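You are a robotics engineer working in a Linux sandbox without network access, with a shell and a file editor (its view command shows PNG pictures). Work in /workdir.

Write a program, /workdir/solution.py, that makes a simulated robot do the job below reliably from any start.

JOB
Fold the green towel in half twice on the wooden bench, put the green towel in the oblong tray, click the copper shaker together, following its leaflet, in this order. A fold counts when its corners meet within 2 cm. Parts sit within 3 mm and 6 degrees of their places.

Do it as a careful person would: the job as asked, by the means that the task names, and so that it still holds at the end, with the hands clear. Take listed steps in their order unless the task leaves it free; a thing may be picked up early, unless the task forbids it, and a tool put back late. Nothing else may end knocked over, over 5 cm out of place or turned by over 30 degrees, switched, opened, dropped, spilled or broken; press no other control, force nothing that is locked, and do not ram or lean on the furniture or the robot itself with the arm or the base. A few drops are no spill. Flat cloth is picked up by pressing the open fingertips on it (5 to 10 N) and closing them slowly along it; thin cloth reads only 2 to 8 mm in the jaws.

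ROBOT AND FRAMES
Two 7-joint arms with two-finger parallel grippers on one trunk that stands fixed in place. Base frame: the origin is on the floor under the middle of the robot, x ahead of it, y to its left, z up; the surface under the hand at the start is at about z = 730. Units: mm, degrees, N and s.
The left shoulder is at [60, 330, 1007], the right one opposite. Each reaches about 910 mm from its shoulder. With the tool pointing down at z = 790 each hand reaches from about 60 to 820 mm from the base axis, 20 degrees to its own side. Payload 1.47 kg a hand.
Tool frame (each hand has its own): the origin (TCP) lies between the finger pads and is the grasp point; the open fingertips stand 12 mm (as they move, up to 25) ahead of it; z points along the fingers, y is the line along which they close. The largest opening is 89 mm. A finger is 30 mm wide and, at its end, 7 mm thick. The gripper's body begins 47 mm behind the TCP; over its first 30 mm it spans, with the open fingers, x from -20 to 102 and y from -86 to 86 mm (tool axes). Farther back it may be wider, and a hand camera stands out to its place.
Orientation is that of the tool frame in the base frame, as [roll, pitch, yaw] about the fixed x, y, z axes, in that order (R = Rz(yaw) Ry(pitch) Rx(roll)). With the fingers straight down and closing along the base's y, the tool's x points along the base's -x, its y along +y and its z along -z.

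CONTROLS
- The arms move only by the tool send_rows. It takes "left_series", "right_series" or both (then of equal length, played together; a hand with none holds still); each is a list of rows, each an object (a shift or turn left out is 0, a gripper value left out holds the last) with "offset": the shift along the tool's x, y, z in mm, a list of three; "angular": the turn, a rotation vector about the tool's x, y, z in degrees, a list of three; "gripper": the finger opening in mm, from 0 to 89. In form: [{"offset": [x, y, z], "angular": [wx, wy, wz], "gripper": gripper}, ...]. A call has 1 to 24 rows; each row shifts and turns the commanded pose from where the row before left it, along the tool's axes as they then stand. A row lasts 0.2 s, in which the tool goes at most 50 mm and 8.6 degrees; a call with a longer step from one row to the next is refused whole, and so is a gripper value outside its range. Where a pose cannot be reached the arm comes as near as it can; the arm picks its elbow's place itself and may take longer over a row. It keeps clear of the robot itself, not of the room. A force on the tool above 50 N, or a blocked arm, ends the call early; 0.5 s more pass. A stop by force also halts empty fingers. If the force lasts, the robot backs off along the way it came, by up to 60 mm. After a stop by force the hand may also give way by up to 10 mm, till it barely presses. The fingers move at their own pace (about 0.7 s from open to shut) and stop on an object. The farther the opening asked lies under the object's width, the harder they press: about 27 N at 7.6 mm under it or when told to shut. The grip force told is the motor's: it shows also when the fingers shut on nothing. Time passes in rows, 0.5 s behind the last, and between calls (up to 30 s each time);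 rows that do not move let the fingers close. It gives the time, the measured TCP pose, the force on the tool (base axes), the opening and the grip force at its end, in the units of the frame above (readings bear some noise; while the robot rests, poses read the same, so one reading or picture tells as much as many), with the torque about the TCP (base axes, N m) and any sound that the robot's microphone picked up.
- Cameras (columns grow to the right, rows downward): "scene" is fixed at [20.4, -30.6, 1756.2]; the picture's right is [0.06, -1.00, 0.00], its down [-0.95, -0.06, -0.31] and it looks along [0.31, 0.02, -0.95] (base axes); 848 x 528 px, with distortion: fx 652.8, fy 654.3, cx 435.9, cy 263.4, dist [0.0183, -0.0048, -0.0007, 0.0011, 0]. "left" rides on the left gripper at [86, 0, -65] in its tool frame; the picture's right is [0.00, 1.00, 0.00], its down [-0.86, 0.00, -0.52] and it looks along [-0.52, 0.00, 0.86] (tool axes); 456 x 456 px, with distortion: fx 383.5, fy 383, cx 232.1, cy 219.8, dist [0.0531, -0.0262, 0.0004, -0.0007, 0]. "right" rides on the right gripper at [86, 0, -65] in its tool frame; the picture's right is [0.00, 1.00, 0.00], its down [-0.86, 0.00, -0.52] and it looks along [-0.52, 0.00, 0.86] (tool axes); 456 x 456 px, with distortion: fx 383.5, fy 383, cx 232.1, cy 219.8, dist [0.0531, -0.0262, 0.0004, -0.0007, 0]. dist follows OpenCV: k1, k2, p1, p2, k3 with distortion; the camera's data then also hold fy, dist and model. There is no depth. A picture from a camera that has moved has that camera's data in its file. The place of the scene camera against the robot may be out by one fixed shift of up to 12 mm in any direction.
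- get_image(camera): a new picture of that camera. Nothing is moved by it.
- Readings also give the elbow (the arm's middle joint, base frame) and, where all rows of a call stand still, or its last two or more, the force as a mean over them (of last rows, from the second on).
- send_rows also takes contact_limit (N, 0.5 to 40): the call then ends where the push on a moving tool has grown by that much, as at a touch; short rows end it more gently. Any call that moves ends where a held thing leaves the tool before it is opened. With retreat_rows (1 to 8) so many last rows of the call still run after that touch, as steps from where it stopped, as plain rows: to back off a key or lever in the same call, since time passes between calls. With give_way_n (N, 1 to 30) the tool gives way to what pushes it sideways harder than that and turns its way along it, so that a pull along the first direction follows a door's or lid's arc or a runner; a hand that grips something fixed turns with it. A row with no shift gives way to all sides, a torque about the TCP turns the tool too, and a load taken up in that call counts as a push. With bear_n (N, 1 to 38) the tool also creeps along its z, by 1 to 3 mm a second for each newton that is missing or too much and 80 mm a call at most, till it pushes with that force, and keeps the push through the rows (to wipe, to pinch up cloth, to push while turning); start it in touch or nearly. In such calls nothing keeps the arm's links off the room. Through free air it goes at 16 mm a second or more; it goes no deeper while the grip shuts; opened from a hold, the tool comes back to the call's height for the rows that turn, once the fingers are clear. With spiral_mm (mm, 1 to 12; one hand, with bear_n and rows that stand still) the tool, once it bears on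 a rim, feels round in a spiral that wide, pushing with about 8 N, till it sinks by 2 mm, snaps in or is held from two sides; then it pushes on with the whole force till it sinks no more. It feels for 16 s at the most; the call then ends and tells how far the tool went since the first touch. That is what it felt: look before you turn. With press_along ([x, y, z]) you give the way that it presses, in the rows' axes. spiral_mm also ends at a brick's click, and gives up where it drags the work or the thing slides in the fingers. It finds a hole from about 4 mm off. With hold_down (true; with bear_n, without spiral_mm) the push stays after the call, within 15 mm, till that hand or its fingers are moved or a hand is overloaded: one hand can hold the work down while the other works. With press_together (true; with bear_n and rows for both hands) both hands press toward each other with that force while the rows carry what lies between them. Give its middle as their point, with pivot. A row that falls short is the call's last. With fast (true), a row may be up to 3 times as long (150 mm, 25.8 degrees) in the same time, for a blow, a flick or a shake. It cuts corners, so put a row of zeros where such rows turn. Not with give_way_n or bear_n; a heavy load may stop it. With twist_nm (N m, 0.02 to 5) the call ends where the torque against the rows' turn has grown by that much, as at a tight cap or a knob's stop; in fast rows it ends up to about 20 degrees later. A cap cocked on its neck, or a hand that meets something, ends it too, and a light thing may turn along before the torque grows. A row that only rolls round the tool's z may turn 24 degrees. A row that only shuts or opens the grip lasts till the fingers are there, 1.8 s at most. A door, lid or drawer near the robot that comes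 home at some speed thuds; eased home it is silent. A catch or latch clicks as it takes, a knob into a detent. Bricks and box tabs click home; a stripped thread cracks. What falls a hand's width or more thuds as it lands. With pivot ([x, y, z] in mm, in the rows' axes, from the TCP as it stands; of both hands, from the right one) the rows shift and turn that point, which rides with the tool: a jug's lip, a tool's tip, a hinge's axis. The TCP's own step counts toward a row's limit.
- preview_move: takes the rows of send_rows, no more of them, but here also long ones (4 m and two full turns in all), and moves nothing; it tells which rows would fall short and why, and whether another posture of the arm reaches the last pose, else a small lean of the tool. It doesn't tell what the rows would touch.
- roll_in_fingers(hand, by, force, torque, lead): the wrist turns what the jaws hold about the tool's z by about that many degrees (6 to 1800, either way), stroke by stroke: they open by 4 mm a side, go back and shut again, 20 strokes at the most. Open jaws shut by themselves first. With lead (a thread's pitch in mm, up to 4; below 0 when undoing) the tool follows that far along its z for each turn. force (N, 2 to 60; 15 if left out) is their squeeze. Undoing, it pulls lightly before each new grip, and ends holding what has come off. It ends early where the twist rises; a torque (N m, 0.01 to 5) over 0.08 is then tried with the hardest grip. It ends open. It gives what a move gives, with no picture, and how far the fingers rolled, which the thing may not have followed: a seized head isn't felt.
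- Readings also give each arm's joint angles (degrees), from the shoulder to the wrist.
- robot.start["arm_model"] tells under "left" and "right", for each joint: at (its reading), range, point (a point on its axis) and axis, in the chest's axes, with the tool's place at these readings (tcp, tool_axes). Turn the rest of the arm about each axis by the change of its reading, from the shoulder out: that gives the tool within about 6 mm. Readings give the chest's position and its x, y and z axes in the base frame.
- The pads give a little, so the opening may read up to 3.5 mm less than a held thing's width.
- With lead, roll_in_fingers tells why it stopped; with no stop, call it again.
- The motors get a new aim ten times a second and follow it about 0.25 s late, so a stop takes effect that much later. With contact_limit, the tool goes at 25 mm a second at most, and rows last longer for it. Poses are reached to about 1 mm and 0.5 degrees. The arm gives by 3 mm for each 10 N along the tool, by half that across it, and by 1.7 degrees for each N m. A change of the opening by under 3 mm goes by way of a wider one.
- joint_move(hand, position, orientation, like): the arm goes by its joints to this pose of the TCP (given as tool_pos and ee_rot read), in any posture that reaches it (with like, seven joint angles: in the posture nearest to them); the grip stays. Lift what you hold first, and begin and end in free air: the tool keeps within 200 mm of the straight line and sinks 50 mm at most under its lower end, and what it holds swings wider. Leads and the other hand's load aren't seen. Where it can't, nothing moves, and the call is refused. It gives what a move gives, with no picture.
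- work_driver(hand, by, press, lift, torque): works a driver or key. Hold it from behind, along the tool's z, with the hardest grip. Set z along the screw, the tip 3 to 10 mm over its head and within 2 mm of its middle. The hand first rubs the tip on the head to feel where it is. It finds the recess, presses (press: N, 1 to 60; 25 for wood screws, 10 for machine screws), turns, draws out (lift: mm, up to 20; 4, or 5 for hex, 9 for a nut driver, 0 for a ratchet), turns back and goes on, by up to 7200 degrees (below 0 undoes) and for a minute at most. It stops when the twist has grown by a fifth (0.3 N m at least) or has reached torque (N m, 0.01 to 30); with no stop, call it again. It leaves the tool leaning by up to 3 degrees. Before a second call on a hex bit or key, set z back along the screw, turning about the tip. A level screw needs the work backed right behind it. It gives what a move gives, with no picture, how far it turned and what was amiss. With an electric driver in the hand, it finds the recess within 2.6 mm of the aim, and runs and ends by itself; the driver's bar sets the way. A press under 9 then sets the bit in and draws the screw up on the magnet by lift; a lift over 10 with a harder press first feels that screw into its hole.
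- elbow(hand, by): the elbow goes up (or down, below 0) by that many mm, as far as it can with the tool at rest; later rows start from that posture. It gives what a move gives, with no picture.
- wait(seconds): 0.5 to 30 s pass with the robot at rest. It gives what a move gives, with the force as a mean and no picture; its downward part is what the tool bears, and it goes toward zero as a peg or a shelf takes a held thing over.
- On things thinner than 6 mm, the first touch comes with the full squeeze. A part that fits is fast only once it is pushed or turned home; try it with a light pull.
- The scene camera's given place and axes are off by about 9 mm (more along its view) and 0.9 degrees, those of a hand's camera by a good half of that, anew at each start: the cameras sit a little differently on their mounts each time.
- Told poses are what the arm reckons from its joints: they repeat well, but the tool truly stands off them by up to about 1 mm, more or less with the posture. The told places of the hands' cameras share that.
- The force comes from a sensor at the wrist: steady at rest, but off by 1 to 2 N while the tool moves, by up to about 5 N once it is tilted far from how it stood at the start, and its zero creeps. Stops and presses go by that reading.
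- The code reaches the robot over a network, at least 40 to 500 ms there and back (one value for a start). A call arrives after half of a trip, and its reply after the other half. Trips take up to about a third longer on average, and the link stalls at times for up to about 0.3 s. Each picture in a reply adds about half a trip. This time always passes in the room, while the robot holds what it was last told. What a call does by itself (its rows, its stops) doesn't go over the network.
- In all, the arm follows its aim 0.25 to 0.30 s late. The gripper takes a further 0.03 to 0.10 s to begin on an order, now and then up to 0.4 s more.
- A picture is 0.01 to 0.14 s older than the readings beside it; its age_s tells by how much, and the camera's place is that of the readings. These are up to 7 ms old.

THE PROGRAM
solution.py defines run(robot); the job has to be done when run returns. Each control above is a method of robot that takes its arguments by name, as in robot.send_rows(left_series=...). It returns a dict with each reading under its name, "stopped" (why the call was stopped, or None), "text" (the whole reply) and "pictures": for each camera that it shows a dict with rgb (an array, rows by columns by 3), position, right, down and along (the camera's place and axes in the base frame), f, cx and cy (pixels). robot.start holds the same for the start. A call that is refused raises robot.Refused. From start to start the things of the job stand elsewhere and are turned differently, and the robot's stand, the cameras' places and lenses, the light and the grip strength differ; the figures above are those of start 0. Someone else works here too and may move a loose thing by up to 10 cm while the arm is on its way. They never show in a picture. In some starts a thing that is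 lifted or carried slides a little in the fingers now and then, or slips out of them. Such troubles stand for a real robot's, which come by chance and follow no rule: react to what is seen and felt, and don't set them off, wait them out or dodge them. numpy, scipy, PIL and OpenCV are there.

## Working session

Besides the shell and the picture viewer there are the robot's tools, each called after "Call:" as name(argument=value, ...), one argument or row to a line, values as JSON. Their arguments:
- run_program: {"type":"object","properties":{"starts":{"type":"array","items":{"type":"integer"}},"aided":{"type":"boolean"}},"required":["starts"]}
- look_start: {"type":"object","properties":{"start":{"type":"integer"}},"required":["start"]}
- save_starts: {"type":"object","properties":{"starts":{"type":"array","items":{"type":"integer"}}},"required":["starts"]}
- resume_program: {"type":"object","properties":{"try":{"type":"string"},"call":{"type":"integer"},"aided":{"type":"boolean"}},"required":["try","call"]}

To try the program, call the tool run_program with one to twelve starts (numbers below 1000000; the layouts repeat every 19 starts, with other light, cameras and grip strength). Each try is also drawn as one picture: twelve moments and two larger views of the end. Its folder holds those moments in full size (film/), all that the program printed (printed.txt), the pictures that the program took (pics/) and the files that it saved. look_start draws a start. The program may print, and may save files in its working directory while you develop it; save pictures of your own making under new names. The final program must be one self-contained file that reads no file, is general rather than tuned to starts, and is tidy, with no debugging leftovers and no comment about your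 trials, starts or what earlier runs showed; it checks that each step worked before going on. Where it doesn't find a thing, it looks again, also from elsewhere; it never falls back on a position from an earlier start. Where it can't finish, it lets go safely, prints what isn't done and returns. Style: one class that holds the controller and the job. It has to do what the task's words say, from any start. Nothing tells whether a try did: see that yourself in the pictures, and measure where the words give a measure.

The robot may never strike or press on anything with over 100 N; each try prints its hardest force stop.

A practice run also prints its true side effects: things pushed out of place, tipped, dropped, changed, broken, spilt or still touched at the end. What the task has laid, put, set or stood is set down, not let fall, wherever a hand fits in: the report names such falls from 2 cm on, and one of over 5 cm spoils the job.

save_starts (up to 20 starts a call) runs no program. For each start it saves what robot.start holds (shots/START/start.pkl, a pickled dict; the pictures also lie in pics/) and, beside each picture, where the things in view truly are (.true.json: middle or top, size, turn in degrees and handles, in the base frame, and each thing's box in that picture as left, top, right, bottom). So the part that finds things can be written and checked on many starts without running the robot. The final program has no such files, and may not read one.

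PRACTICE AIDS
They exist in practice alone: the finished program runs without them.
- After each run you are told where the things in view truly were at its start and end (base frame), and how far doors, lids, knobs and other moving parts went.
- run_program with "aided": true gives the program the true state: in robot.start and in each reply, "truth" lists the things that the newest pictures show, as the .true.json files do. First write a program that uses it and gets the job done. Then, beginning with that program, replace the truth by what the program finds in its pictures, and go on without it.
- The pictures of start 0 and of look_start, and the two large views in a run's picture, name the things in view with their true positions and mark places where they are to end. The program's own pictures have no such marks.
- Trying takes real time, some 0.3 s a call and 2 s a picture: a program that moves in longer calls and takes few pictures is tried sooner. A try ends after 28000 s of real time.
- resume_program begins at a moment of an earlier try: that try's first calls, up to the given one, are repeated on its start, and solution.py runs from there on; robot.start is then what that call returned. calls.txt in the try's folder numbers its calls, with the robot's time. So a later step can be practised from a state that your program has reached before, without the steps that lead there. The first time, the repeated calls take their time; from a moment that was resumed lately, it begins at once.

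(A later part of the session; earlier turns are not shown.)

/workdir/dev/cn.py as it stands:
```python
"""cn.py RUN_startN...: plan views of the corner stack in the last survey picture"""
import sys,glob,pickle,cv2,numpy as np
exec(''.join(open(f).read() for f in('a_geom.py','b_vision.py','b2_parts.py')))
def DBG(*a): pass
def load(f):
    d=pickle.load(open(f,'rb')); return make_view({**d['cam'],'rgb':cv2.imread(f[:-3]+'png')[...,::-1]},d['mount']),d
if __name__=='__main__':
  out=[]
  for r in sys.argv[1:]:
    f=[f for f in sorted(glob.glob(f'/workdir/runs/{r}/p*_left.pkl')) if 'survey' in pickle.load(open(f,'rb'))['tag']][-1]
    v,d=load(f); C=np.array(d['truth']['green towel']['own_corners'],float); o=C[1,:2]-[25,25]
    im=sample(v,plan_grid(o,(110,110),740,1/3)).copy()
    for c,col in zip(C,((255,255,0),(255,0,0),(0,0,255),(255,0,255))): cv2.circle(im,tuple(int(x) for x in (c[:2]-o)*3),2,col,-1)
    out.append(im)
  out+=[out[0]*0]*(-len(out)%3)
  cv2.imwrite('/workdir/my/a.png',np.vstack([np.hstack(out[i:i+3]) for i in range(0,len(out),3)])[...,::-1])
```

```bash
cd /workdir/dev; cat h_dev.py; cat ev.py s2.py f2d.py f2c.py; cat r1.sh r2.sh g21.py g20.py
```

```text
import time, pickle
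class Dev(Job):
    npic=0; ncall=0; t0=time.time()
    def __init__(s,robot):
        s.k=start_id(robot)
        if 'arm_model' not in robot.start: robot.start['arm_model']=ARM
        super().__init__(robot); s.truth={}; s.learn(robot.start)
    def learn(s,reply):
        for t in reply.get('truth') or []: s.truth[t['name']]=t
    def tagof(s):
        import sys
        f=sys._getframe(2); n=[]
        while f and len(n)<2:
            if f.f_code.co_name not in('call','move','swing','picture','look','<listcomp>','<dictcomp>'): n.append(f.f_code.co_name)
            f=f.f_back
        return '<'.join(n)
    def call(s,control,**a):
        tag=s.tagof()
        try: reply=super().call(control,**a)
        except s.robot.Refused as e:
            print('REFUSED',tag,control,str(e)[:300]); raise
        s.learn(reply); s.ncall+=1
        if control=='get_image':
            cam=a['camera']; p=dict(reply['pictures'][cam]); s.npic+=1
            name=f'p{s.npic:03d}_{cam}'
            cv2.imwrite(name+'.png',p.pop('rgb')[...,::-1])
            pickle.dump(dict(cam=p,state={k:v for k,v in s.state.items() if k not in('pictures','truth','arm_model')},truth=dict(s.truth),tag=tag,mount=s.mount[cam]),open(name+'.pkl','wb'))
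            print(f'#{s.ncall} PIC',name,tag)
        elif control!='preview_move':
            hs=[h for h in HANDS if h+'_series' in a or a.get('hand')==h]
            L=reply; I=lambda v:[int(round(x)) for x in v]
            print(f"#{s.ncall} [{tag}] {'' if control=='send_rows' else control}{'B' if 'bear_n' in a else ''} t={L['time_s']}",' | '.join(f"{h[0]} {np.round(s.where(h)[:3],1).tolist()} {I(s.where(h)[3:])} F{L[h+'_force']} w{L[h+'_grip_width']} g{L[h+'_grasp_force']} J{I(L[h+'_joint angles'])} M{L[h+'_moment']}" for h in hs))
            ex=[l for l in L['text'].split('\n') if not l.startswith(("left_","right_","chest","time_s","left joints","right joints"))]
            if ex: print('    !!',' / '.join(ex)[:500])
        return reply
    def corners(s):
        return np.array(s.truth['green towel']['own_corners'],float) if 'green towel' in s.truth else np.zeros((4,3))
    def note(s,tag):
        if 'green towel' not in s.truth: return 0
        if not any(t['name']=='green towel' for t in s.state.get('truth') or []): tag+='(stale)'
        t=s.truth['green towel']; C=s.corners(); d=max(np.linalg.norm(a-b) for a in C for b in C); e=max(distance(a,b) for a in C for b in C)
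        I=lambda v:[int(round(x)) for x in v]
        print('  towel',tag,'NL',I(C[1]),'FL-NL',I(C[0]-C[1]),'NR-NL',I(C[2]-C[1]),'FR-NR',I(C[3]-C[2]),'top',int(t.get('top_z',0)),'open',t['lies_open'],'span',round(d),round(e))
        return d
    def pt(s,tag,*ps):
        o=[]
        for p in ps:
            t=s.truth.get(NAMES[p.name])
            if t: o.append(f"{p.name} {[int(x) for x in t['centre'][:2]+t['foot_top_z']]} t{t['tilt']}"+(f" err{(s.places[p.name]-t['centre'][:2]).round(1).tolist()}" if tag[:2] in('si','su') else ''))
        print('  parts',tag,' | '.join(o))
    V={}; dropped=()
    def bring_part(s,part,top,around,clearing):
        n=s.V.get('tip',{}).get(part.name,0)
        if n:
            if not {part.name,top.name}<=set(s.places): s.find_parts(top,around)
            pts=s.obstacles(top,part); here=s.places[part.name]; out=s.azimuth('right',here); spot=clearing+[0,-70]; az=s.azimuth('right',spot)-85
            g=max((waist_grasp(part,0,here,h,-28) for h in out+np.arange(-120,121,15)),key=lambda p:min(room(p,part.size+18,pts),20)-abs(p[3]-out)/30)
            for i in range(n):
                s.rise(['right']); s.swing('right',pose(g,950,g[3],g[4:])); r=waist_grasp(part,(91,180)[i],spot,az,(63,68)[i])
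                if s.pick(part,g,False):
                    s.move({'right':[(p,None) for p in(shifted(g,z=8),pose(g,900,g[3]),pose(r,900,az),shifted(r,z=40))]},step=20); s.lower(shifted(r,z=-15),3,3)
                s.let_go(part); s.pt('INJECT',part); g=waist_grasp(part,91,np.array(s.truth[NAMES[part.name]]['centre'][:2]),az,-21)
            s.places={}
        return super().bring_part(part,top,around,clearing)
    def drop(s,part,way):
        how=s.V.get('drop',{}).get(part.name)
        if how is None or part.name in s.dropped: return way
        s.dropped+=(part.name,); g=way[0]
        if how==0: pts=[(p,None) for p in way[:2]]+[((way[1]*2+way[2])/3,None),(way[2],89),(way[2],89)]
        else:
            a=pose(g,g[2]+110,g[3],lean(g[3],how)); pts=[(g,None),(pose(g,a[2],g[3]),None),(a,None),(a,89),(a,89)]
        s.move({'right':pts},step=20); s.move({'right':[(s.where('right'),part.size-20)]*6}); s.pt('INJECT',part)
        return [s.where('right')]
    def note_tray(s,t):
        if 'tray' in s.truth: print('  tray err',(t.middle-s.truth['tray']['top'][:2]).round(),round(bearing(t.ahead)-wrap(s.truth['tray']['yaw']+90,180)),s.truth['tray']['top'][:2])
    def bias(s,part): return s.V.get('off',0)*direction(s.k*47+PARTS.index(part)*100)
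def DBG(*a): print('   dbg',*[np.round(x,2) if not isinstance(x,str) else x for x in a])
NAMES=dict(boot='shaker boot',tin='shaker tin',strainer='strainer',dome='shaker dome',cap='shaker cap')
FF=0.8; TWIST=0
"""ev.py RUN..: spans at fold 1, fold 2, tray, after each nudge; widths; result"""
import re,sys,glob,numpy as np
for r in sys.argv[1:]:
  for d in sorted(glob.glob(f'/workdir/runs/{r}_*')):
    o=''
    for l in open(d+'/log.txt'):
        if 'dbg short' in l: o+=' v'+str([int(float(x)) for x in re.findall(r'-?[\d.]+',l)]).replace(' ','')
        if l.startswith(('FAIL','ALL OK')): o+=' '+l.strip()
        if not l.startswith('  towel'): continue
        t=l.split()[1]; v=[np.array(eval(x)) for x in re.findall(r'(?:NL|NR) (\[[^\]]*\])',l)]
        if t.startswith('pinched'): o+=' p'+re.search(r'w\[([^\]]*)',l)[1].replace(' ','')
        if t.startswith('freed'): o+=' freed'
        if t.startswith('FOLD1'): o+=f' F1:{max(np.linalg.norm(v[1]),np.linalg.norm(v[3])):.0f}'
        if t[:4] in('TRAY','EVEN') or t.startswith('FOLD2'): o+=f' {t[0]}:{l.split()[-2]}'+str(v[2][:2].tolist()).replace(' ','')
    print(d.split('start')[-1],o)
"""s2.py RUN..: per start F1 (FL-NL, FR-NR), widths, pre-transfer FL,FR,NR against NL, change by transfer"""
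import re,sys,glob,numpy as np
def P(l):
    v=[eval(x) for x in re.findall(r'(?:NL|NR) (\[[^\]]*\])',l)]; NL,FL,NR,FR=map(np.array,v); return np.array([FL,NR+FR,NR])
F=lambda a:' '.join(f'{x[0]:3d},{x[1]:3d}' for x in a)
for r in sys.argv[1:]:
  A=[];B=[]
  for d in sorted(glob.glob(f'/workdir/runs/{r}_*')):
    g={}; w=[]
    for l in open(d+'/log.txt'):
        if not l.startswith('  towel') or 'TRAY' in g: continue
        t=l.split()[1].replace('(stale)','')
        if t in('FOLD1','FOLD2','TRAY'): g[t]=P(l); top=re.search(r'top (\d+)',l)[1]
        if t=='slid' and 'FOLD2' in g: g['pre']=P(l)
        if t=='pinched': w.append(re.search(r'w\[([^\]]*)',l)[1].replace(' ',''))
        if t=='lifted' and 'pre' in g: w.append(l.split()[2])
    if 'TRAY' in g and abs(g['pre']).max()<30:
        o=g['FOLD1']; A.append(g['pre']); B.append(g['TRAY']-g['pre'])
        print(d[-2:],'F1',F([o[0],o[1]-o[2]]),'|pre',F(g['pre']),'|d',F(B[-1]),'|',top,*w)
  for n,X in(('pre',A),('d',B)): print(r,n,'mean',np.mean(X,0)[:,:2].round(1).ravel(),'sd',np.std(X,0)[:,:2].round(1).ravel())
import sys
exec(open('cn.py').read().split("if __name__")[0])
for r in sys.argv[1:]:
  for d in sorted(glob.glob(f'/workdir/runs/{r}_*')):
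    t=open(d+'/log.txt').read()
    if 'FOLD2' not in t: continue
    last=lambda s:[l.split()[2] for l in s.split('\n') if 'PIC' in l and 'survey' in l]
    def T(p,z):
        v,k=load(f'{d}/{p}.pkl'); return see_towel(v,k['truth']['green towel']['centre'],z),k['truth']['green towel']
    F,_=T(last(t[:t.index('[pinch<first')])[-1],731.5); bow=[]
    for s in(1,-1):
        m=(corner(F,1,s)+corner(F,-1,s))/2; bow.append((edge_point(F,m,s*F.left)-m)@F.left)
    S,k=T(last(t[:t.index('[pinch<second')])[-1],733); c=np.array(k['corners'])[:,:2]; o=np.array(k['own_corners'])[:,:2]
    L=unit(o[0]+o[1]-o[2]-o[3]); A=-across(L); fl=c[np.argmax(c@(A+L))]; fr=c[np.argmax(c@(A-L))]
    sl,sr=(fl-(o[0]+o[1])/2)@L,(fr-(o[2]+o[3])/2)@L
    G,k=T(last(t[t.index('towel FOLD2'):])[0],736); c=np.array(k['corners'])[:,:2]; o2=np.array(k['own_corners'])[:,:2]; tip=c[np.argmax(c@(A+L))]
    print(d[-11:],'bow %.0f %.0f | shear %.0f %.0f | near %.0f back %.0f far mismatch %.0f %.0f'%(*bow,sl,sr,(o2[2]+o2[3]-o2[0]-o2[1])@L/2,(o2[2]+o2[3]-o2[0]-o2[1])@A/2,(tip-fl)@L,(tip-fl)@A))
import sys
exec(open('cn.py').read().split("if __name__")[0]); exec(open('f1a.py').read().split('R=[]')[0])
R=[]
for r in sys.argv[1:]:
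  for d in sorted(glob.glob(f'/workdir/runs/{r}_*')):
    g={}; t=open(d+'/log.txt').read(); w=[]
    if 'FOLD2' not in t: continue
    for l in t[t.index('  towel FOLD1'):].split('\n'):
        if 'PIC' in l and 'survey' in l: pic=l.split()[2]
        if '[pinch<second' in l: g['hp']=list(H(l).values())[0]; w.append(float(re.search(r' w([\d.]+)',l)[1])); g.pop('hd',0); hand=list(H(l))[0]
        if '[lay<second' in l and 'hd' not in g: g['hd']=list(H(l).values())[0]
        if l.startswith('  towel'): g[l.split()[1].replace('(stale)','')]=C(l)
        if 'FOLD2' in g: break
    E=g['FOLD2']
    if np.linalg.norm(E[2]-E[1])>50: continue
    v,k=load(f'{d}/{pic}.pkl'); T=see_towel(v,k['truth']['green towel']['centre'],733); A,L=T.ahead,T.left
    hp,hd=g['hp'],g['hd']; e=lambda p,s:(edge_point(T,p,s*A)-p)@A
    far=e(hp,1)-e(hd,1); near=e(hp,-1)-e(hd,-1); cor=(corner(T,-1,-1)-hp)@A-(corner(T,-1,1)-hd)@A
    rel=((E[2]+E[3]-E[0]-E[1])/2)@A
    row=[rel,far,near,cor,w[-1],len(w)>1]; R.append(row)
    if r>='090': print(r,d[-2:],hand,' '.join(f'{x:6.1f}' for x in row))
R=np.array(R,float); np.set_printoptions(precision=2,suppress=True,linewidth=150); print('rel far near cor w retry',R.mean(0),R.std(0))
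for n,x in(('far',R[:,1]),('near',R[:,2]),('cor',R[:,3]),('mid',(R[:,1]+R[:,2])/2)): print(n,(R[:,0]-x).mean(),(R[:,0]-x).std())
for cols in ([1,2],[1,3],[1,2,4],[1,2,4,5]):
    X=np.c_[np.ones(len(R)),R[:,cols]]; c=np.linalg.lstsq(X,R[:,0],rcond=None)[0]; print(cols,c,(R[:,0]-X@c).std())
#!/bin/bash
# r1.sh TRY "k=v": notes of last run, then build g20 (resume before the lay of fold 1) and print the call
cd /workdir/dev; r=$(ls ../runs | tail -1); grep "  towel" ../runs/$r/log.txt | cut -c1-125 | tail -4
[ -z "$1" ] && exit
v=$(python3 - $1 <<'P'
import sys,re
t=open('/workdir/runs/'+sys.argv[1]+'/log.txt').read(); L=t[t.index('  towel over'):t.index('  towel FOLD1')+130].split('\n')
H=lambda l:{dict(l='left',r='right')[h]:eval(p)[:2] for h,p in re.findall(r' ([lr]) (\[[^\]]*\])',l)}
a=[l for l in L if '[lay<' in l][0]; b=[l for l in L if '[touch<spread' in l][0]
print('CALL',int(a[1:].split()[0])-1,*[l[:125] for l in L if l.startswith('  towel')],sep='\n',file=sys.stderr)
print(f"ends={H(a)},pins={H(b)}")
P
)
./bd.sh g20.py "dict($v,$2)"
#!/bin/bash
# r2.sh TRY "k=v": summary of last run, then build g19 (resume before fold 2) and print the call
cd /workdir/dev; r=$(ls ../runs | tail -1 | cut -c1-3); python3 ev.py $r; python3 s2.py $r 2>/dev/null | head -1 | cut -c1-110
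[ -z "$1" ] && exit
python3 - $1 <<'P'
import sys,pickle,cv2,base64,numpy as np
d='/workdir/runs/'+sys.argv[1]; t=open(d+'/log.txt').read()
pic=[l.split()[2] for l in t[:t.index('[pinch<first')].split('\n') if 'PIC' in l and 'survey' in l][-1]; k=pickle.load(open(f'{d}/{pic}.pkl','rb'))
open('flat.b64','w').write("VAR['flat']='"+base64.b64encode(pickle.dumps(dict(cam=k['cam'],mid=np.array(k['truth']['green towel']['centre'][:2]),png=cv2.imencode('.jpg',cv2.imread(f'{d}/{pic}.png'),[1,97])[1]))).decode()+"'\n")
P
./bd.sh "flat.b64 g19.py" "dict(M=$(python3 mm.py $1),$2)"
def run(robot):
    s=Dev(robot); V=s.V=VAR; s.mount.update({h:np.array(m) for h,m in V['M'].items()}); s.look('left'); s.look('scene'); s.note('lifted')
    here=s.where('left'); s.move({'left':[(pose(here,here[2],here[3]-19),0.0)]},step=10)
    s.lay({'left':here[:2]},np.array([0,1.]),BENCH_Z+17)
    t=s.survey_towel('left',here[:2],4); s.find_tray(t.middle+[0,290])
    try: s.lay_in_tray(t); print('ALL OK')
    except RuntimeError as e: print('FAIL',e)
def run(robot):
    s=Dev(robot); V=s.V=VAR
    ah=np.array([1.,0.]); s.note('over')
    s.lay({h:np.array(p) for h,p in V['ends'].items()},-ah,BENCH_Z+V['low'])
    s.spread({h:(np.array(p)-80*ah,-ah,s.where(h)[3]) for h,p in V['pins'].items()},80); s.note('FOLD1')
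```

```bash
cd /workdir/dev; python3 f2c.py 086 087 090 094; python3 f2d.py 090 094; python3 s2.py 090 094
```

```text
090 59 l  -10.6   -6.2   -6.7   -4.4    7.3    0.0
090 60 r   -3.0   -6.7   -6.3   -8.3    6.8    0.0
090 61 l  -12.0   -5.7   -7.7   -5.3    6.8    0.0
090 62 l   -0.5   -8.3   -7.5   -0.5    6.7    0.0
090 63 l   -8.3   -4.6   -1.2   -7.1    8.4    0.0
090 64 l   -7.5   -8.4   -8.3  -11.3    8.0    0.0
090 65 r   -2.3   -5.1   -6.9   -5.2    5.9    0.0
090 68 l   -9.0   -5.6   -7.6   -5.7    6.7    0.0
090 69 r    0.2   -6.5   -5.0   -8.2    4.1    0.0
090 70 l   -4.0   -3.7   -4.5   -4.2    6.4    0.0
090 71 l   -4.5   -6.7   -4.9    0.2    6.1    0.0
094 72 l   -8.0   -5.5   -6.6   -3.6    7.6    0.0
094 73 l   -7.5   -4.5   -5.7  -12.0    4.8    0.0
094 74 r   -3.0   -5.4   -5.4   -8.0    6.5    0.0
094 75 l    0.6   -6.8   -7.1   -3.2    7.7    0.0
094 76 l   -9.5   -5.9   -7.4   -9.3    7.6    0.0
094 77 l  -11.6   -6.8   -8.9   -6.0    5.2    0.0
094 78 l  -25.9  -12.2  -12.2   -8.0    4.8    1.0
094 79 r   -8.4  -10.5  -12.0   -8.1    5.3    0.0
094 82 l   -7.0   -6.6   -6.5   -9.0    7.1    0.0
094 83 l   -6.3   -6.6   -8.4   -6.0    4.5    0.0
094 86 l  -14.5   -7.4  -12.2  -10.2    6.8    0.0
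094 88 r  -15.4   -7.8  -10.3   -9.2    6.6    0.0
rel far near cor w retry [-5.39 -5.58 -5.7  -5.05  6.25  0.13] [6.13 3.   3.59 3.1  1.38 0.33]
far 0.18692619917102646 4.5341500854455745
near 0.3030629710964919 4.365066008244873
cor -0.3375456482556487 5.461988373677155
mid 0.2449945851337591 4.303672659408338
[1, 2] [3.   0.78 0.71] 4.034082262127953
[1, 3] [3.84 1.27 0.42] 4.164066698756639
[1, 2, 4] [ 6.7   0.78  0.78 -0.53] 3.9751483635150953
[1, 2, 4, 5] [ 9.93  0.43  1.07 -0.99 -4.71] 3.7587973145484117
090_start59 bow -7 -9 | shear -7 -11 | near -6 back -11 far mismatch 15 -7
090_start60 bow -6 -10 | shear -7 -11 | near 0 back -3 far mismatch 15 -0
090_start61 bow -6 -10 | shear -8 -10 | near 0 back -12 far mismatch 19 -4
090_start62 bow -6 -10 | shear -10 -10 | near 3 back -0 far mismatch 17 1
090_start63 bow -6 -9 | shear -7 -13 | near -3 back -8 far mismatch 18 -4
090_start64 bow -6 -10 | shear -9 -9 | near 4 back -7 far mismatch 23 -8
090_start65 bow -6 -10 | shear -8 -9 | near 13 back -2 far mismatch 21 3
090_start68 bow -6 -10 | shear -7 -10 | near -2 back -9 far mismatch 20 -5
090_start69 bow -6 -10 | shear -9 -11 | near 8 back 0 far mismatch 28 -5
090_start70 bow -6 -10 | shear -7 -10 | near -1 back -4 far mismatch 18 3
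090_start71 bow -7 -9 | shear -9 -10 | near 3 back -5 far mismatch 19 -3
094_start72 bow -5 -10 | shear -7 -10 | near 2 back -8 far mismatch 14 -3
094_start73 bow -6 -9 | shear -7 -9 | near -1 back -7 far mismatch 20 -3
094_start74 bow -6 -10 | shear -8 -10 | near 1 back -3 far mismatch 17 2
094_start75 bow -6 -9 | shear -8 -11 | near 6 back 1 far mismatch 20 1
094_start76 bow -7 -10 | shear -5 -10 | near 2 back -10 far mismatch 15 -4
094_start77 bow -5 -10 | shear -7 -10 | near -5 back -12 far mismatch 22 -4
094_start78 bow -6 -10 | shear -6 -10 | near 8 back -26 far mismatch 28 -25
094_start79 bow -7 -10 | shear -7 -10 | near 7 back -9 far mismatch 21 -8
094_start82 bow -6 -9 | shear -6 -10 | near 1 back -7 far mismatch 19 -5
094_start83 bow -6 -10 | shear -7 -10 | near 3 back -6 far mismatch 25 -15
094_start86 bow -8 -9 | shear -8 -8 | near 0 back -14 far mismatch 19 -11
094_start88 bow -6 -10 | shear -7 -10 | near 3 back -15 far mismatch 24 -8
59 F1  -3,  1  -2,  6 |pre  -2, -4   3,-13   8,-12 |d  -2,  1   2,  2   2,  1 | 794 4.9,5.2 7.3 8.8 w5.2
60 F1  -2,  2  -5,  8 |pre  -2, -3  -5, -7   1, -2 |d  -2,  2   1,  2   4,  3 | 793 3.2,3.6 6.8 10.0 w6.8
61 F1 -10, -1  -1,  3 |pre   0, -9  -5,-17   2,-17 |d  -1,  7   4,  9   7, 12 | 773 3.1,3.1 6.8 7.1 w6.8
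62 F1  -2,  5  -8, 12 |pre  -6, -2  -8, -4  -2,  1 |d  -3,  2  -2,  2  -5, 12 | 767 3.0,3.0 6.7 6.7 w4.8
63 F1  -5,  3  -8, 13 |pre  -3, -5  -2,-16   4, -6 |d  -1,  3   6, 10   2, 18 | 775 2.9,2.9 8.4 4.0 w4.0
64 F1  -4,  1  -7, 10 |pre  -4, -7  -9,-13  -3, -9 |d  -2,  7   4,  4   8,  6 | 768 3.2,2.8 8.0 10.8 w10.4
65 F1  -6,  0  -1,  6 |pre   1, -7 -15, -8  -9, -4 |d  -4, 10  -3,  8   0, 10 | 772 2.8,2.8 5.9 10.8 w10.8
68 F1  -9, -1  -3,  5 |pre   1, -9   2,-17   2,-11 |d  -4,  7  -1,  8  -2, 16 | 772 2.9,4.1 6.7 9.9 w4.3
69 F1  -4,  1  -5,  6 |pre  -2, -4 -15, -1  -3, -2 |d -14, -4 -46,210 -52,230 | 788 3.6,4.3 4.1 9.6 w9.6
70 F1  -5,  1  -2,  5 |pre  -1, -6   0,-11   1, -5 |d  -2,  3  -1,  5   3,  1 | 780 3.6,4.4 6.4 12.8 w10.4
71 F1  -4,  5  -8, 11 |pre  -5, -4  -6,-11  -5, -2 |d  -4,  6  -2,  6   1, 11 | 769 4.5,2.9 6.1 10.9 w9.6
090 pre mean [ -2.1  -5.5  -5.5 -10.7  -0.4  -6.3] sd [2.2 2.2 5.8 5.  4.4 5.2]
090 d mean [-3.5  4.  -3.5 24.2 -2.9 29.1] sd [ 3.5  3.7 13.7 58.8 15.9 63.8]
72 F1  -6, -1  -1,  5 |pre   1, -7  -3,-12   2,-11 |d  -4,  7  -2,  9   1, 11 | 767 2.9,2.9 7.6 11.5 w11.5
73 F1  -5, -3  -6,  7 |pre   3, -5  -1,-11   5, -7 |d  -3,  4   1,  5   3,  2 | 773 3.0,3.0 4.8 9.6 w9.2
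74 F1  -4,  1  -6,  8 |pre  -2, -5  -5, -8   2, -3 |d   0, -1   0,  1   1,  0 | 771 2.9,2.9 6.5 11.7 w11.7
75 F1  -3,  2  -3,  9 |pre  -2, -3  -5, -6  -8,  3 |d  -2,  0  -1,  0   3, -5 | 773 2.9,2.9 7.7 9.0 w7.0
76 F1 -10, -5  -3,  5 |pre   4,-10  -3,-15   3,-14 |d  -2,  7  -2,  9   0,  9 | 767 2.7,2.7 7.6 7.2 w6.8
77 F1  -6, -2  -1,  5 |pre   1, -6   1,-14   9,-14 |d  -3,  7   1, 10   1, 11 | 782 2.8,2.8 5.2 7.5 w7.5
79 F1  -3, -1   1,  5 |pre   1, -4 -15, -7  -1,-12 |d  -1,  2   1,  0   0,  5 | 794 2.8,2.8 5.3 6.4 w4.4
82 F1  -5,  2  -7,  9 |pre  -2, -5  -5,-12   2, -7 |d   0,  0   1,  3  -1,  0 | 780 2.7,2.7 7.1 6.3 w6.1
83 F1  -7,  0  -1,  6 |pre   0, -7 -16, -3  11,-17 |d  -3,  5  -2,  0   1,  6 | 787 2.8,2.8 4.5 7.3 w5.3
86 F1  -6,  0   5,  4 |pre  -1,-10  -4,-18   3,-22 |d  -8, 10  -4,  3  -5,  5 | 783 2.8,2.8 6.8 8.0 w5.2
88 F1 -10, -3  -2,  3 |pre   2,-10  -8,-19   4,-22 |d  -3,  9   1, 12   2, 13 | 769 2.7,2.7 6.6 7.4 w5.9
094 pre mean [  0.5  -6.5  -5.8 -11.4   2.9 -11.5] sd [2.  2.4 5.1 4.8 4.7 7.3]
094 d mean [-2.6  4.5 -0.5  4.7  0.5  5.2] sd [2.1 3.7 1.7 4.3 2.1 5.3]
```

```bash
cd /workdir/dev; grep "  towel" ../runs/095_start69/log.txt | cut -c1-140; grep -n "towel\|lay_in_tray" ../runs/090_start69/log.txt | cut -c1-170 | tail -42 | head -30; cat mm.py; cat g17.py; cat cn.py | head -20
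```

```text
  towel lifted NL [527, -54, 731] FL-NL [-2, -5, 2] NR-NL [-8, 14, 6] FR-NR [-7, -11, -6] top 821 open 0.24 span 20 20
  towel down NL [527, -55, 731] FL-NL [-1, -4, 2] NR-NL [-11, 15, 9] FR-NR [-4, -12, -8] top 791 open 0.25 span 23 21
  towel opened NL [528, -55, 731] FL-NL [-2, -5, 2] NR-NL [-12, 14, 9] FR-NR [-4, -11, -8] top 758 open 0.26 span 23 21
  towel slid ((2.0, 0.0)) NL [687, -75, 731] FL-NL [4, -2, 2] NR-NL [-16, -9, 10] FR-NR [11, -7, -9] top 752 open 0.27 span 23 21
179:  towel opened NL [553, 81, 748] FL-NL [-6, -3, -14] NR-NL [-8, 309, -7] FR-NR [-15, -25, -6] top 783 open 0.26 span 312 312
180:  towel TRAY NL [553, 81, 748] FL-NL [-6, -3, -14] NR-NL [-8, 309, -7] FR-NR [-15, -25, -6] top 783 open 0.26 span 312 312
183:#136 [view_from_above<survey_towel] joint_move t=290.2 l [538.0, 385.1, 971.9] [0, 0, -28] F[-1.2, 0.7, 1.6] w88.8 g0.0 J[-6, -14, -1, 142, 8, 24, -13] M[-0.11, -0.05
184:#137 PIC p027_left view_from_above<survey_towel
185:#138 [view_from_above<survey_towel] joint_move t=291.5 l [551.9, 337.7, 1052.0] [0, 0, -28] F[-1.6, 0.4, 1.8] w88.8 g0.0 J[-1, -17, 0, 131, 1, 38, -2] M[-0.07, -0.09,
186:#139 PIC p028_left view_from_above<survey_towel
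187:#140 [view_from_above<survey_towel] joint_move t=292.9 l [558.3, 292.7, 1131.9] [0, 0, -28] F[-1.3, 1.0, 1.5] w88.8 g0.1 J[4, -17, 1, 118, -3, 51, 6] M[-0.15, -0.08, 
188:#141 PIC p029_left view_from_above<survey_towel
194:#144 [lay_in_tray<do] joint_move t=297.1 l [608.9, 443.9, 900.3] [-7, 0, 0] F[0.7, 0.0, -0.9] w88.8 g0.0 J[-11, 21, -1, 101, 0, 58, -19] M[-0.01, 0.09, 0.0]
197:#147 [pinch<lay_in_tray] B t=306.3 l [609.5, 416.3, 760.5] [-6, -2, 0] F[4.2, 5.9, 8.6] w6.0 g16.2 J[-9, 33, 0, 108, 3, 39, -18] M[0.01, 0.2, 0.35]
198:  towel pinched w[6.0] NL [548, 74, 747] FL-NL [-6, -2, -13] NR-NL [13, 313, 11] FR-NR [-33, -21, -23] top 789 open 0.25 span 316 316
199:#148 [lay_in_tray<do]  t=308.2 l [605.2, 411.0, 799.7] [12, 0, 1] F[0.5, 0.1, -3.3] w5.3 g26.8 J[-4, 28, -5, 108, 4, 44, 1] M[0.23, 0.17, -0.02]
200:  towel lifted w5.3 NL [583, 81, 742] FL-NL [-11, 1, -11] NR-NL [-15, 286, 54] FR-NR [-27, -26, -23] top 828 open 0.24 span 292 286
201:#149 [lay_in_tray<do]  t=309.9 l [614.6, 454.9, 807.8] [13, 0, 0] F[0.5, -0.2, -3.3] w5.5 g27.3 J[-8, 30, -6, 104, 4, 46, -2] M[0.25, 0.19, -0.01]
202:#150 [lay<lay_in_tray]  t=312.1 l [613.4, 485.3, 767.4] [13, 0, 0] F[0.3, -0.5, -2.5] w4.8 g26.9 J[-11, 35, -6, 103, 5, 42, -6] M[0.16, 0.1, -0.09]
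203:  towel down NL [608, 144, 746] FL-NL [-7, -3, -12] NR-NL [-31, 296, 18] FR-NR [-26, -26, -21] top 796 open 0.25 span 301 300
204:#151 [lay<lay_in_tray]  t=315.6 l [611.7, 507.3, 825.8] [13, 0, 0] F[0.7, -0.2, -0.7] w43.9 g0.0 J[-12, 30, -7, 100, 4, 50, -7] M[0.0, 0.11, 0.0]
205:  towel opened NL [609, 144, 746] FL-NL [-7, -3, -12] NR-NL [-51, 300, -4] FR-NR [-8, -31, -7] top 786 open 0.27 span 306 306
206:  towel TRAY NL [609, 144, 746] FL-NL [-7, -3, -12] NR-NL [-51, 300, -4] FR-NR [-8, -31, -7] top 786 open 0.27 span 306 306
209:#154 [view_from_above<survey_towel] joint_move t=320.6 l [560.3, 455.3, 971.6] [0, 0, -28] F[-1.3, 0.4, 1.8] w88.8 g0.1 J[-12, -7, -3, 134, 15, 26, -28] M[-0.07, -0.0
210:#155 PIC p031_left view_from_above<survey_towel
211:#156 [view_from_above<survey_towel] joint_move t=322.0 l [573.1, 413.2, 1052.1] [0, 0, -28] F[-1.3, 0.4, 1.6] w88.8 g0.1 J[-12, -11, 1, 126, 8, 38, -16] M[-0.06, -0.0
212:#157 PIC p032_left view_from_above<survey_towel
213:#158 [view_from_above<survey_towel] joint_move t=323.5 l [585.5, 373.7, 1132.0] [0, 0, -28] F[-1.2, 0.2, 1.6] w88.8 g0.1 J[-5, -11, -1, 113, 3, 51, -7] M[-0.04, -0.06
214:#159 PIC p033_left view_from_above<survey_towel
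220:#162 [lay_in_tray<do] joint_move t=327.0 l [609.3, 506.8, 899.2] [-1, 0, 0] F[0.6, -0.5, -0.1] w88.8 g0.0 J[-17, 24, 0, 97, 0, 60, -19] M[0.06, 0.08, 0.01]
223:#165 [pinch<lay_in_tray] B t=335.4 l [611.8, 490.1, 756.6] [0, -2, -1] F[-0.2, 4.4, 10.5] w6.7 g6.1 J[-17, 36, 0, 103, 2, 40, -19] M[0.05, 0.09, 0.0]
224:  towel pinched w[6.7] NL [603, 146, 746] FL-NL [-5, -3, -12] NR-NL [-47, 327, -15] FR-NR [-17, -7, 23] top 781 open 0.26 span 333 333
225:#166 [lay_in_tray<do]  t=337.3 l [608.8, 484.9, 801.1] [30, -1, 1] F[0.5, -0.6, -0.9] w3.1 g27.1 J[-10, 32, -7, 102, 5, 48, 10] M[0.06, 0.07, -0.04]
226:  towel lifted w3.1 NL [602, 145, 746] FL-NL [-5, -3, -12] NR-NL [-48, 339, 7] FR-NR [-19, -18, -12] top 814 open 0.26 span 345 345
"""mm.py RUN_startN: both mounts as a dict"""
import sys,glob,pickle,json
d=f'/workdir/runs/{sys.argv[1]}'
if glob.glob(d+'/p*_left.pkl'):
    print({h:pickle.load(open(sorted(glob.glob(f'{d}/p*_{h}.pkl'))[-1],'rb'))['mount'].round(3).tolist() for h in('left','right')})
else:
    exec(open('cn.py').read().split("if __name__")[0]); o={}
    for h in HANDS:
        P=[{**json.load(open(f)),'rgb':cv2.imread(f[:-4]+'png')[...,::-1]} for f in sorted(glob.glob(f'{d}/pics/*_{h}.json'))[1:4]]
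        v=make_view(P[2]); m=see_towel(v,on_plane(v,[v.matrix[:2,2]],732)[0],span=900,scale=2).middle
        o[h]=fit_mount([P[2],P[0],P[1]],m).round(3).tolist()
    print(o)
def run(robot):
    s=Dev(robot); V=s.V=VAR; s.mount.update({h:np.array(m) for h,m in V['M'].items()}); s.look('left')
    t=s.survey_towel('left',np.array(s.truth['green towel']['centre'][:2]),4); s.note('before')
    tray=s.find_tray(t.middle+[0,290]); D,lane,h=V['D'],V['lane'],V.get('h',54); extra=16
    if V.get('pics'): s.swing('right',view_pose(tray.middle+[60,-150],230,-60,58))
    point=edge_point(t,t.middle+lane*t.ahead,t.left); width=(point-edge_point(t,point,-t.left))@t.left
    s.swing('left',pose(point-40*t.left,BENCH_Z+170,bearing(t.ahead)))
    s.pinch({'left':(point,t.left,bearing(t.ahead))},D,V.get('F',10.0),V.get('T',2.0))
    b=bearing(tray.ahead); yaws=V['yaws']; tl=lean(b,V.get('roll',0))+lean(b+yaws[0]+90,V.get('pitch',0))
    lifted=pose(s.where('left'),BENCH_Z+h+tips(0),b+yaws[0],tl); s.move({'left':[(lifted,0.0)]},step=10); s.note(f"lifted w{s.width('left')}")
    end=tray.middle+lane*tray.ahead+(width/2-D+extra)*tray.left
    s.look('left')
    for k in range(1,5):
        s.move({'left':[(pose(lifted[:2]+(end-30*tray.left-lifted[:2])*k/4,lifted[2],b+yaws[k],tl),0.0)]},step=10); s.look('left')
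    s.note(f"dragged w{s.width('left')}")
    s.lay({'left':end},tray.left,TRAY_FLOOR_Z+9); s.note('TRAY'); s.survey_towel('left',tray.middle,4)
"""cn.py RUN_startN...: plan views of the corner stack in the last survey picture"""
import sys,glob,pickle,cv2,numpy as np
exec(''.join(open(f).read() for f in('a_geom.py','b_vision.py','b2_parts.py')))
def DBG(*a): pass
def load(f):
    d=pickle.load(open(f,'rb')); return make_view({**d['cam'],'rgb':cv2.imread(f[:-3]+'png')[...,::-1]},d['mount']),d
if __name__=='__main__':
  out=[]
  for r in sys.argv[1:]:
    f=[f for f in sorted(glob.glob(f'/workdir/runs/{r}/p*_left.pkl')) if 'survey' in pickle.load(open(f,'rb'))['tag']][-1]
    v,d=load(f); C=np.array(d['truth']['green towel']['own_corners'],float); o=C[1,:2]-[25,25]
    im=sample(v,plan_grid(o,(110,110),740,1/3)).copy()
    for c,col in zip(C,((255,255,0),(255,0,0),(0,0,255),(255,0,255))): cv2.circle(im,tuple(int(x) for x in (c[:2]-o)*3),2,col,-1)
    out.append(im)
  out+=[out[0]*0]*(-len(out)%3)
  cv2.imwrite('/workdir/my/a.png',np.vstack([np.hstack(out[i:i+3]) for i in range(0,len(out),3)])[...,::-1])
```

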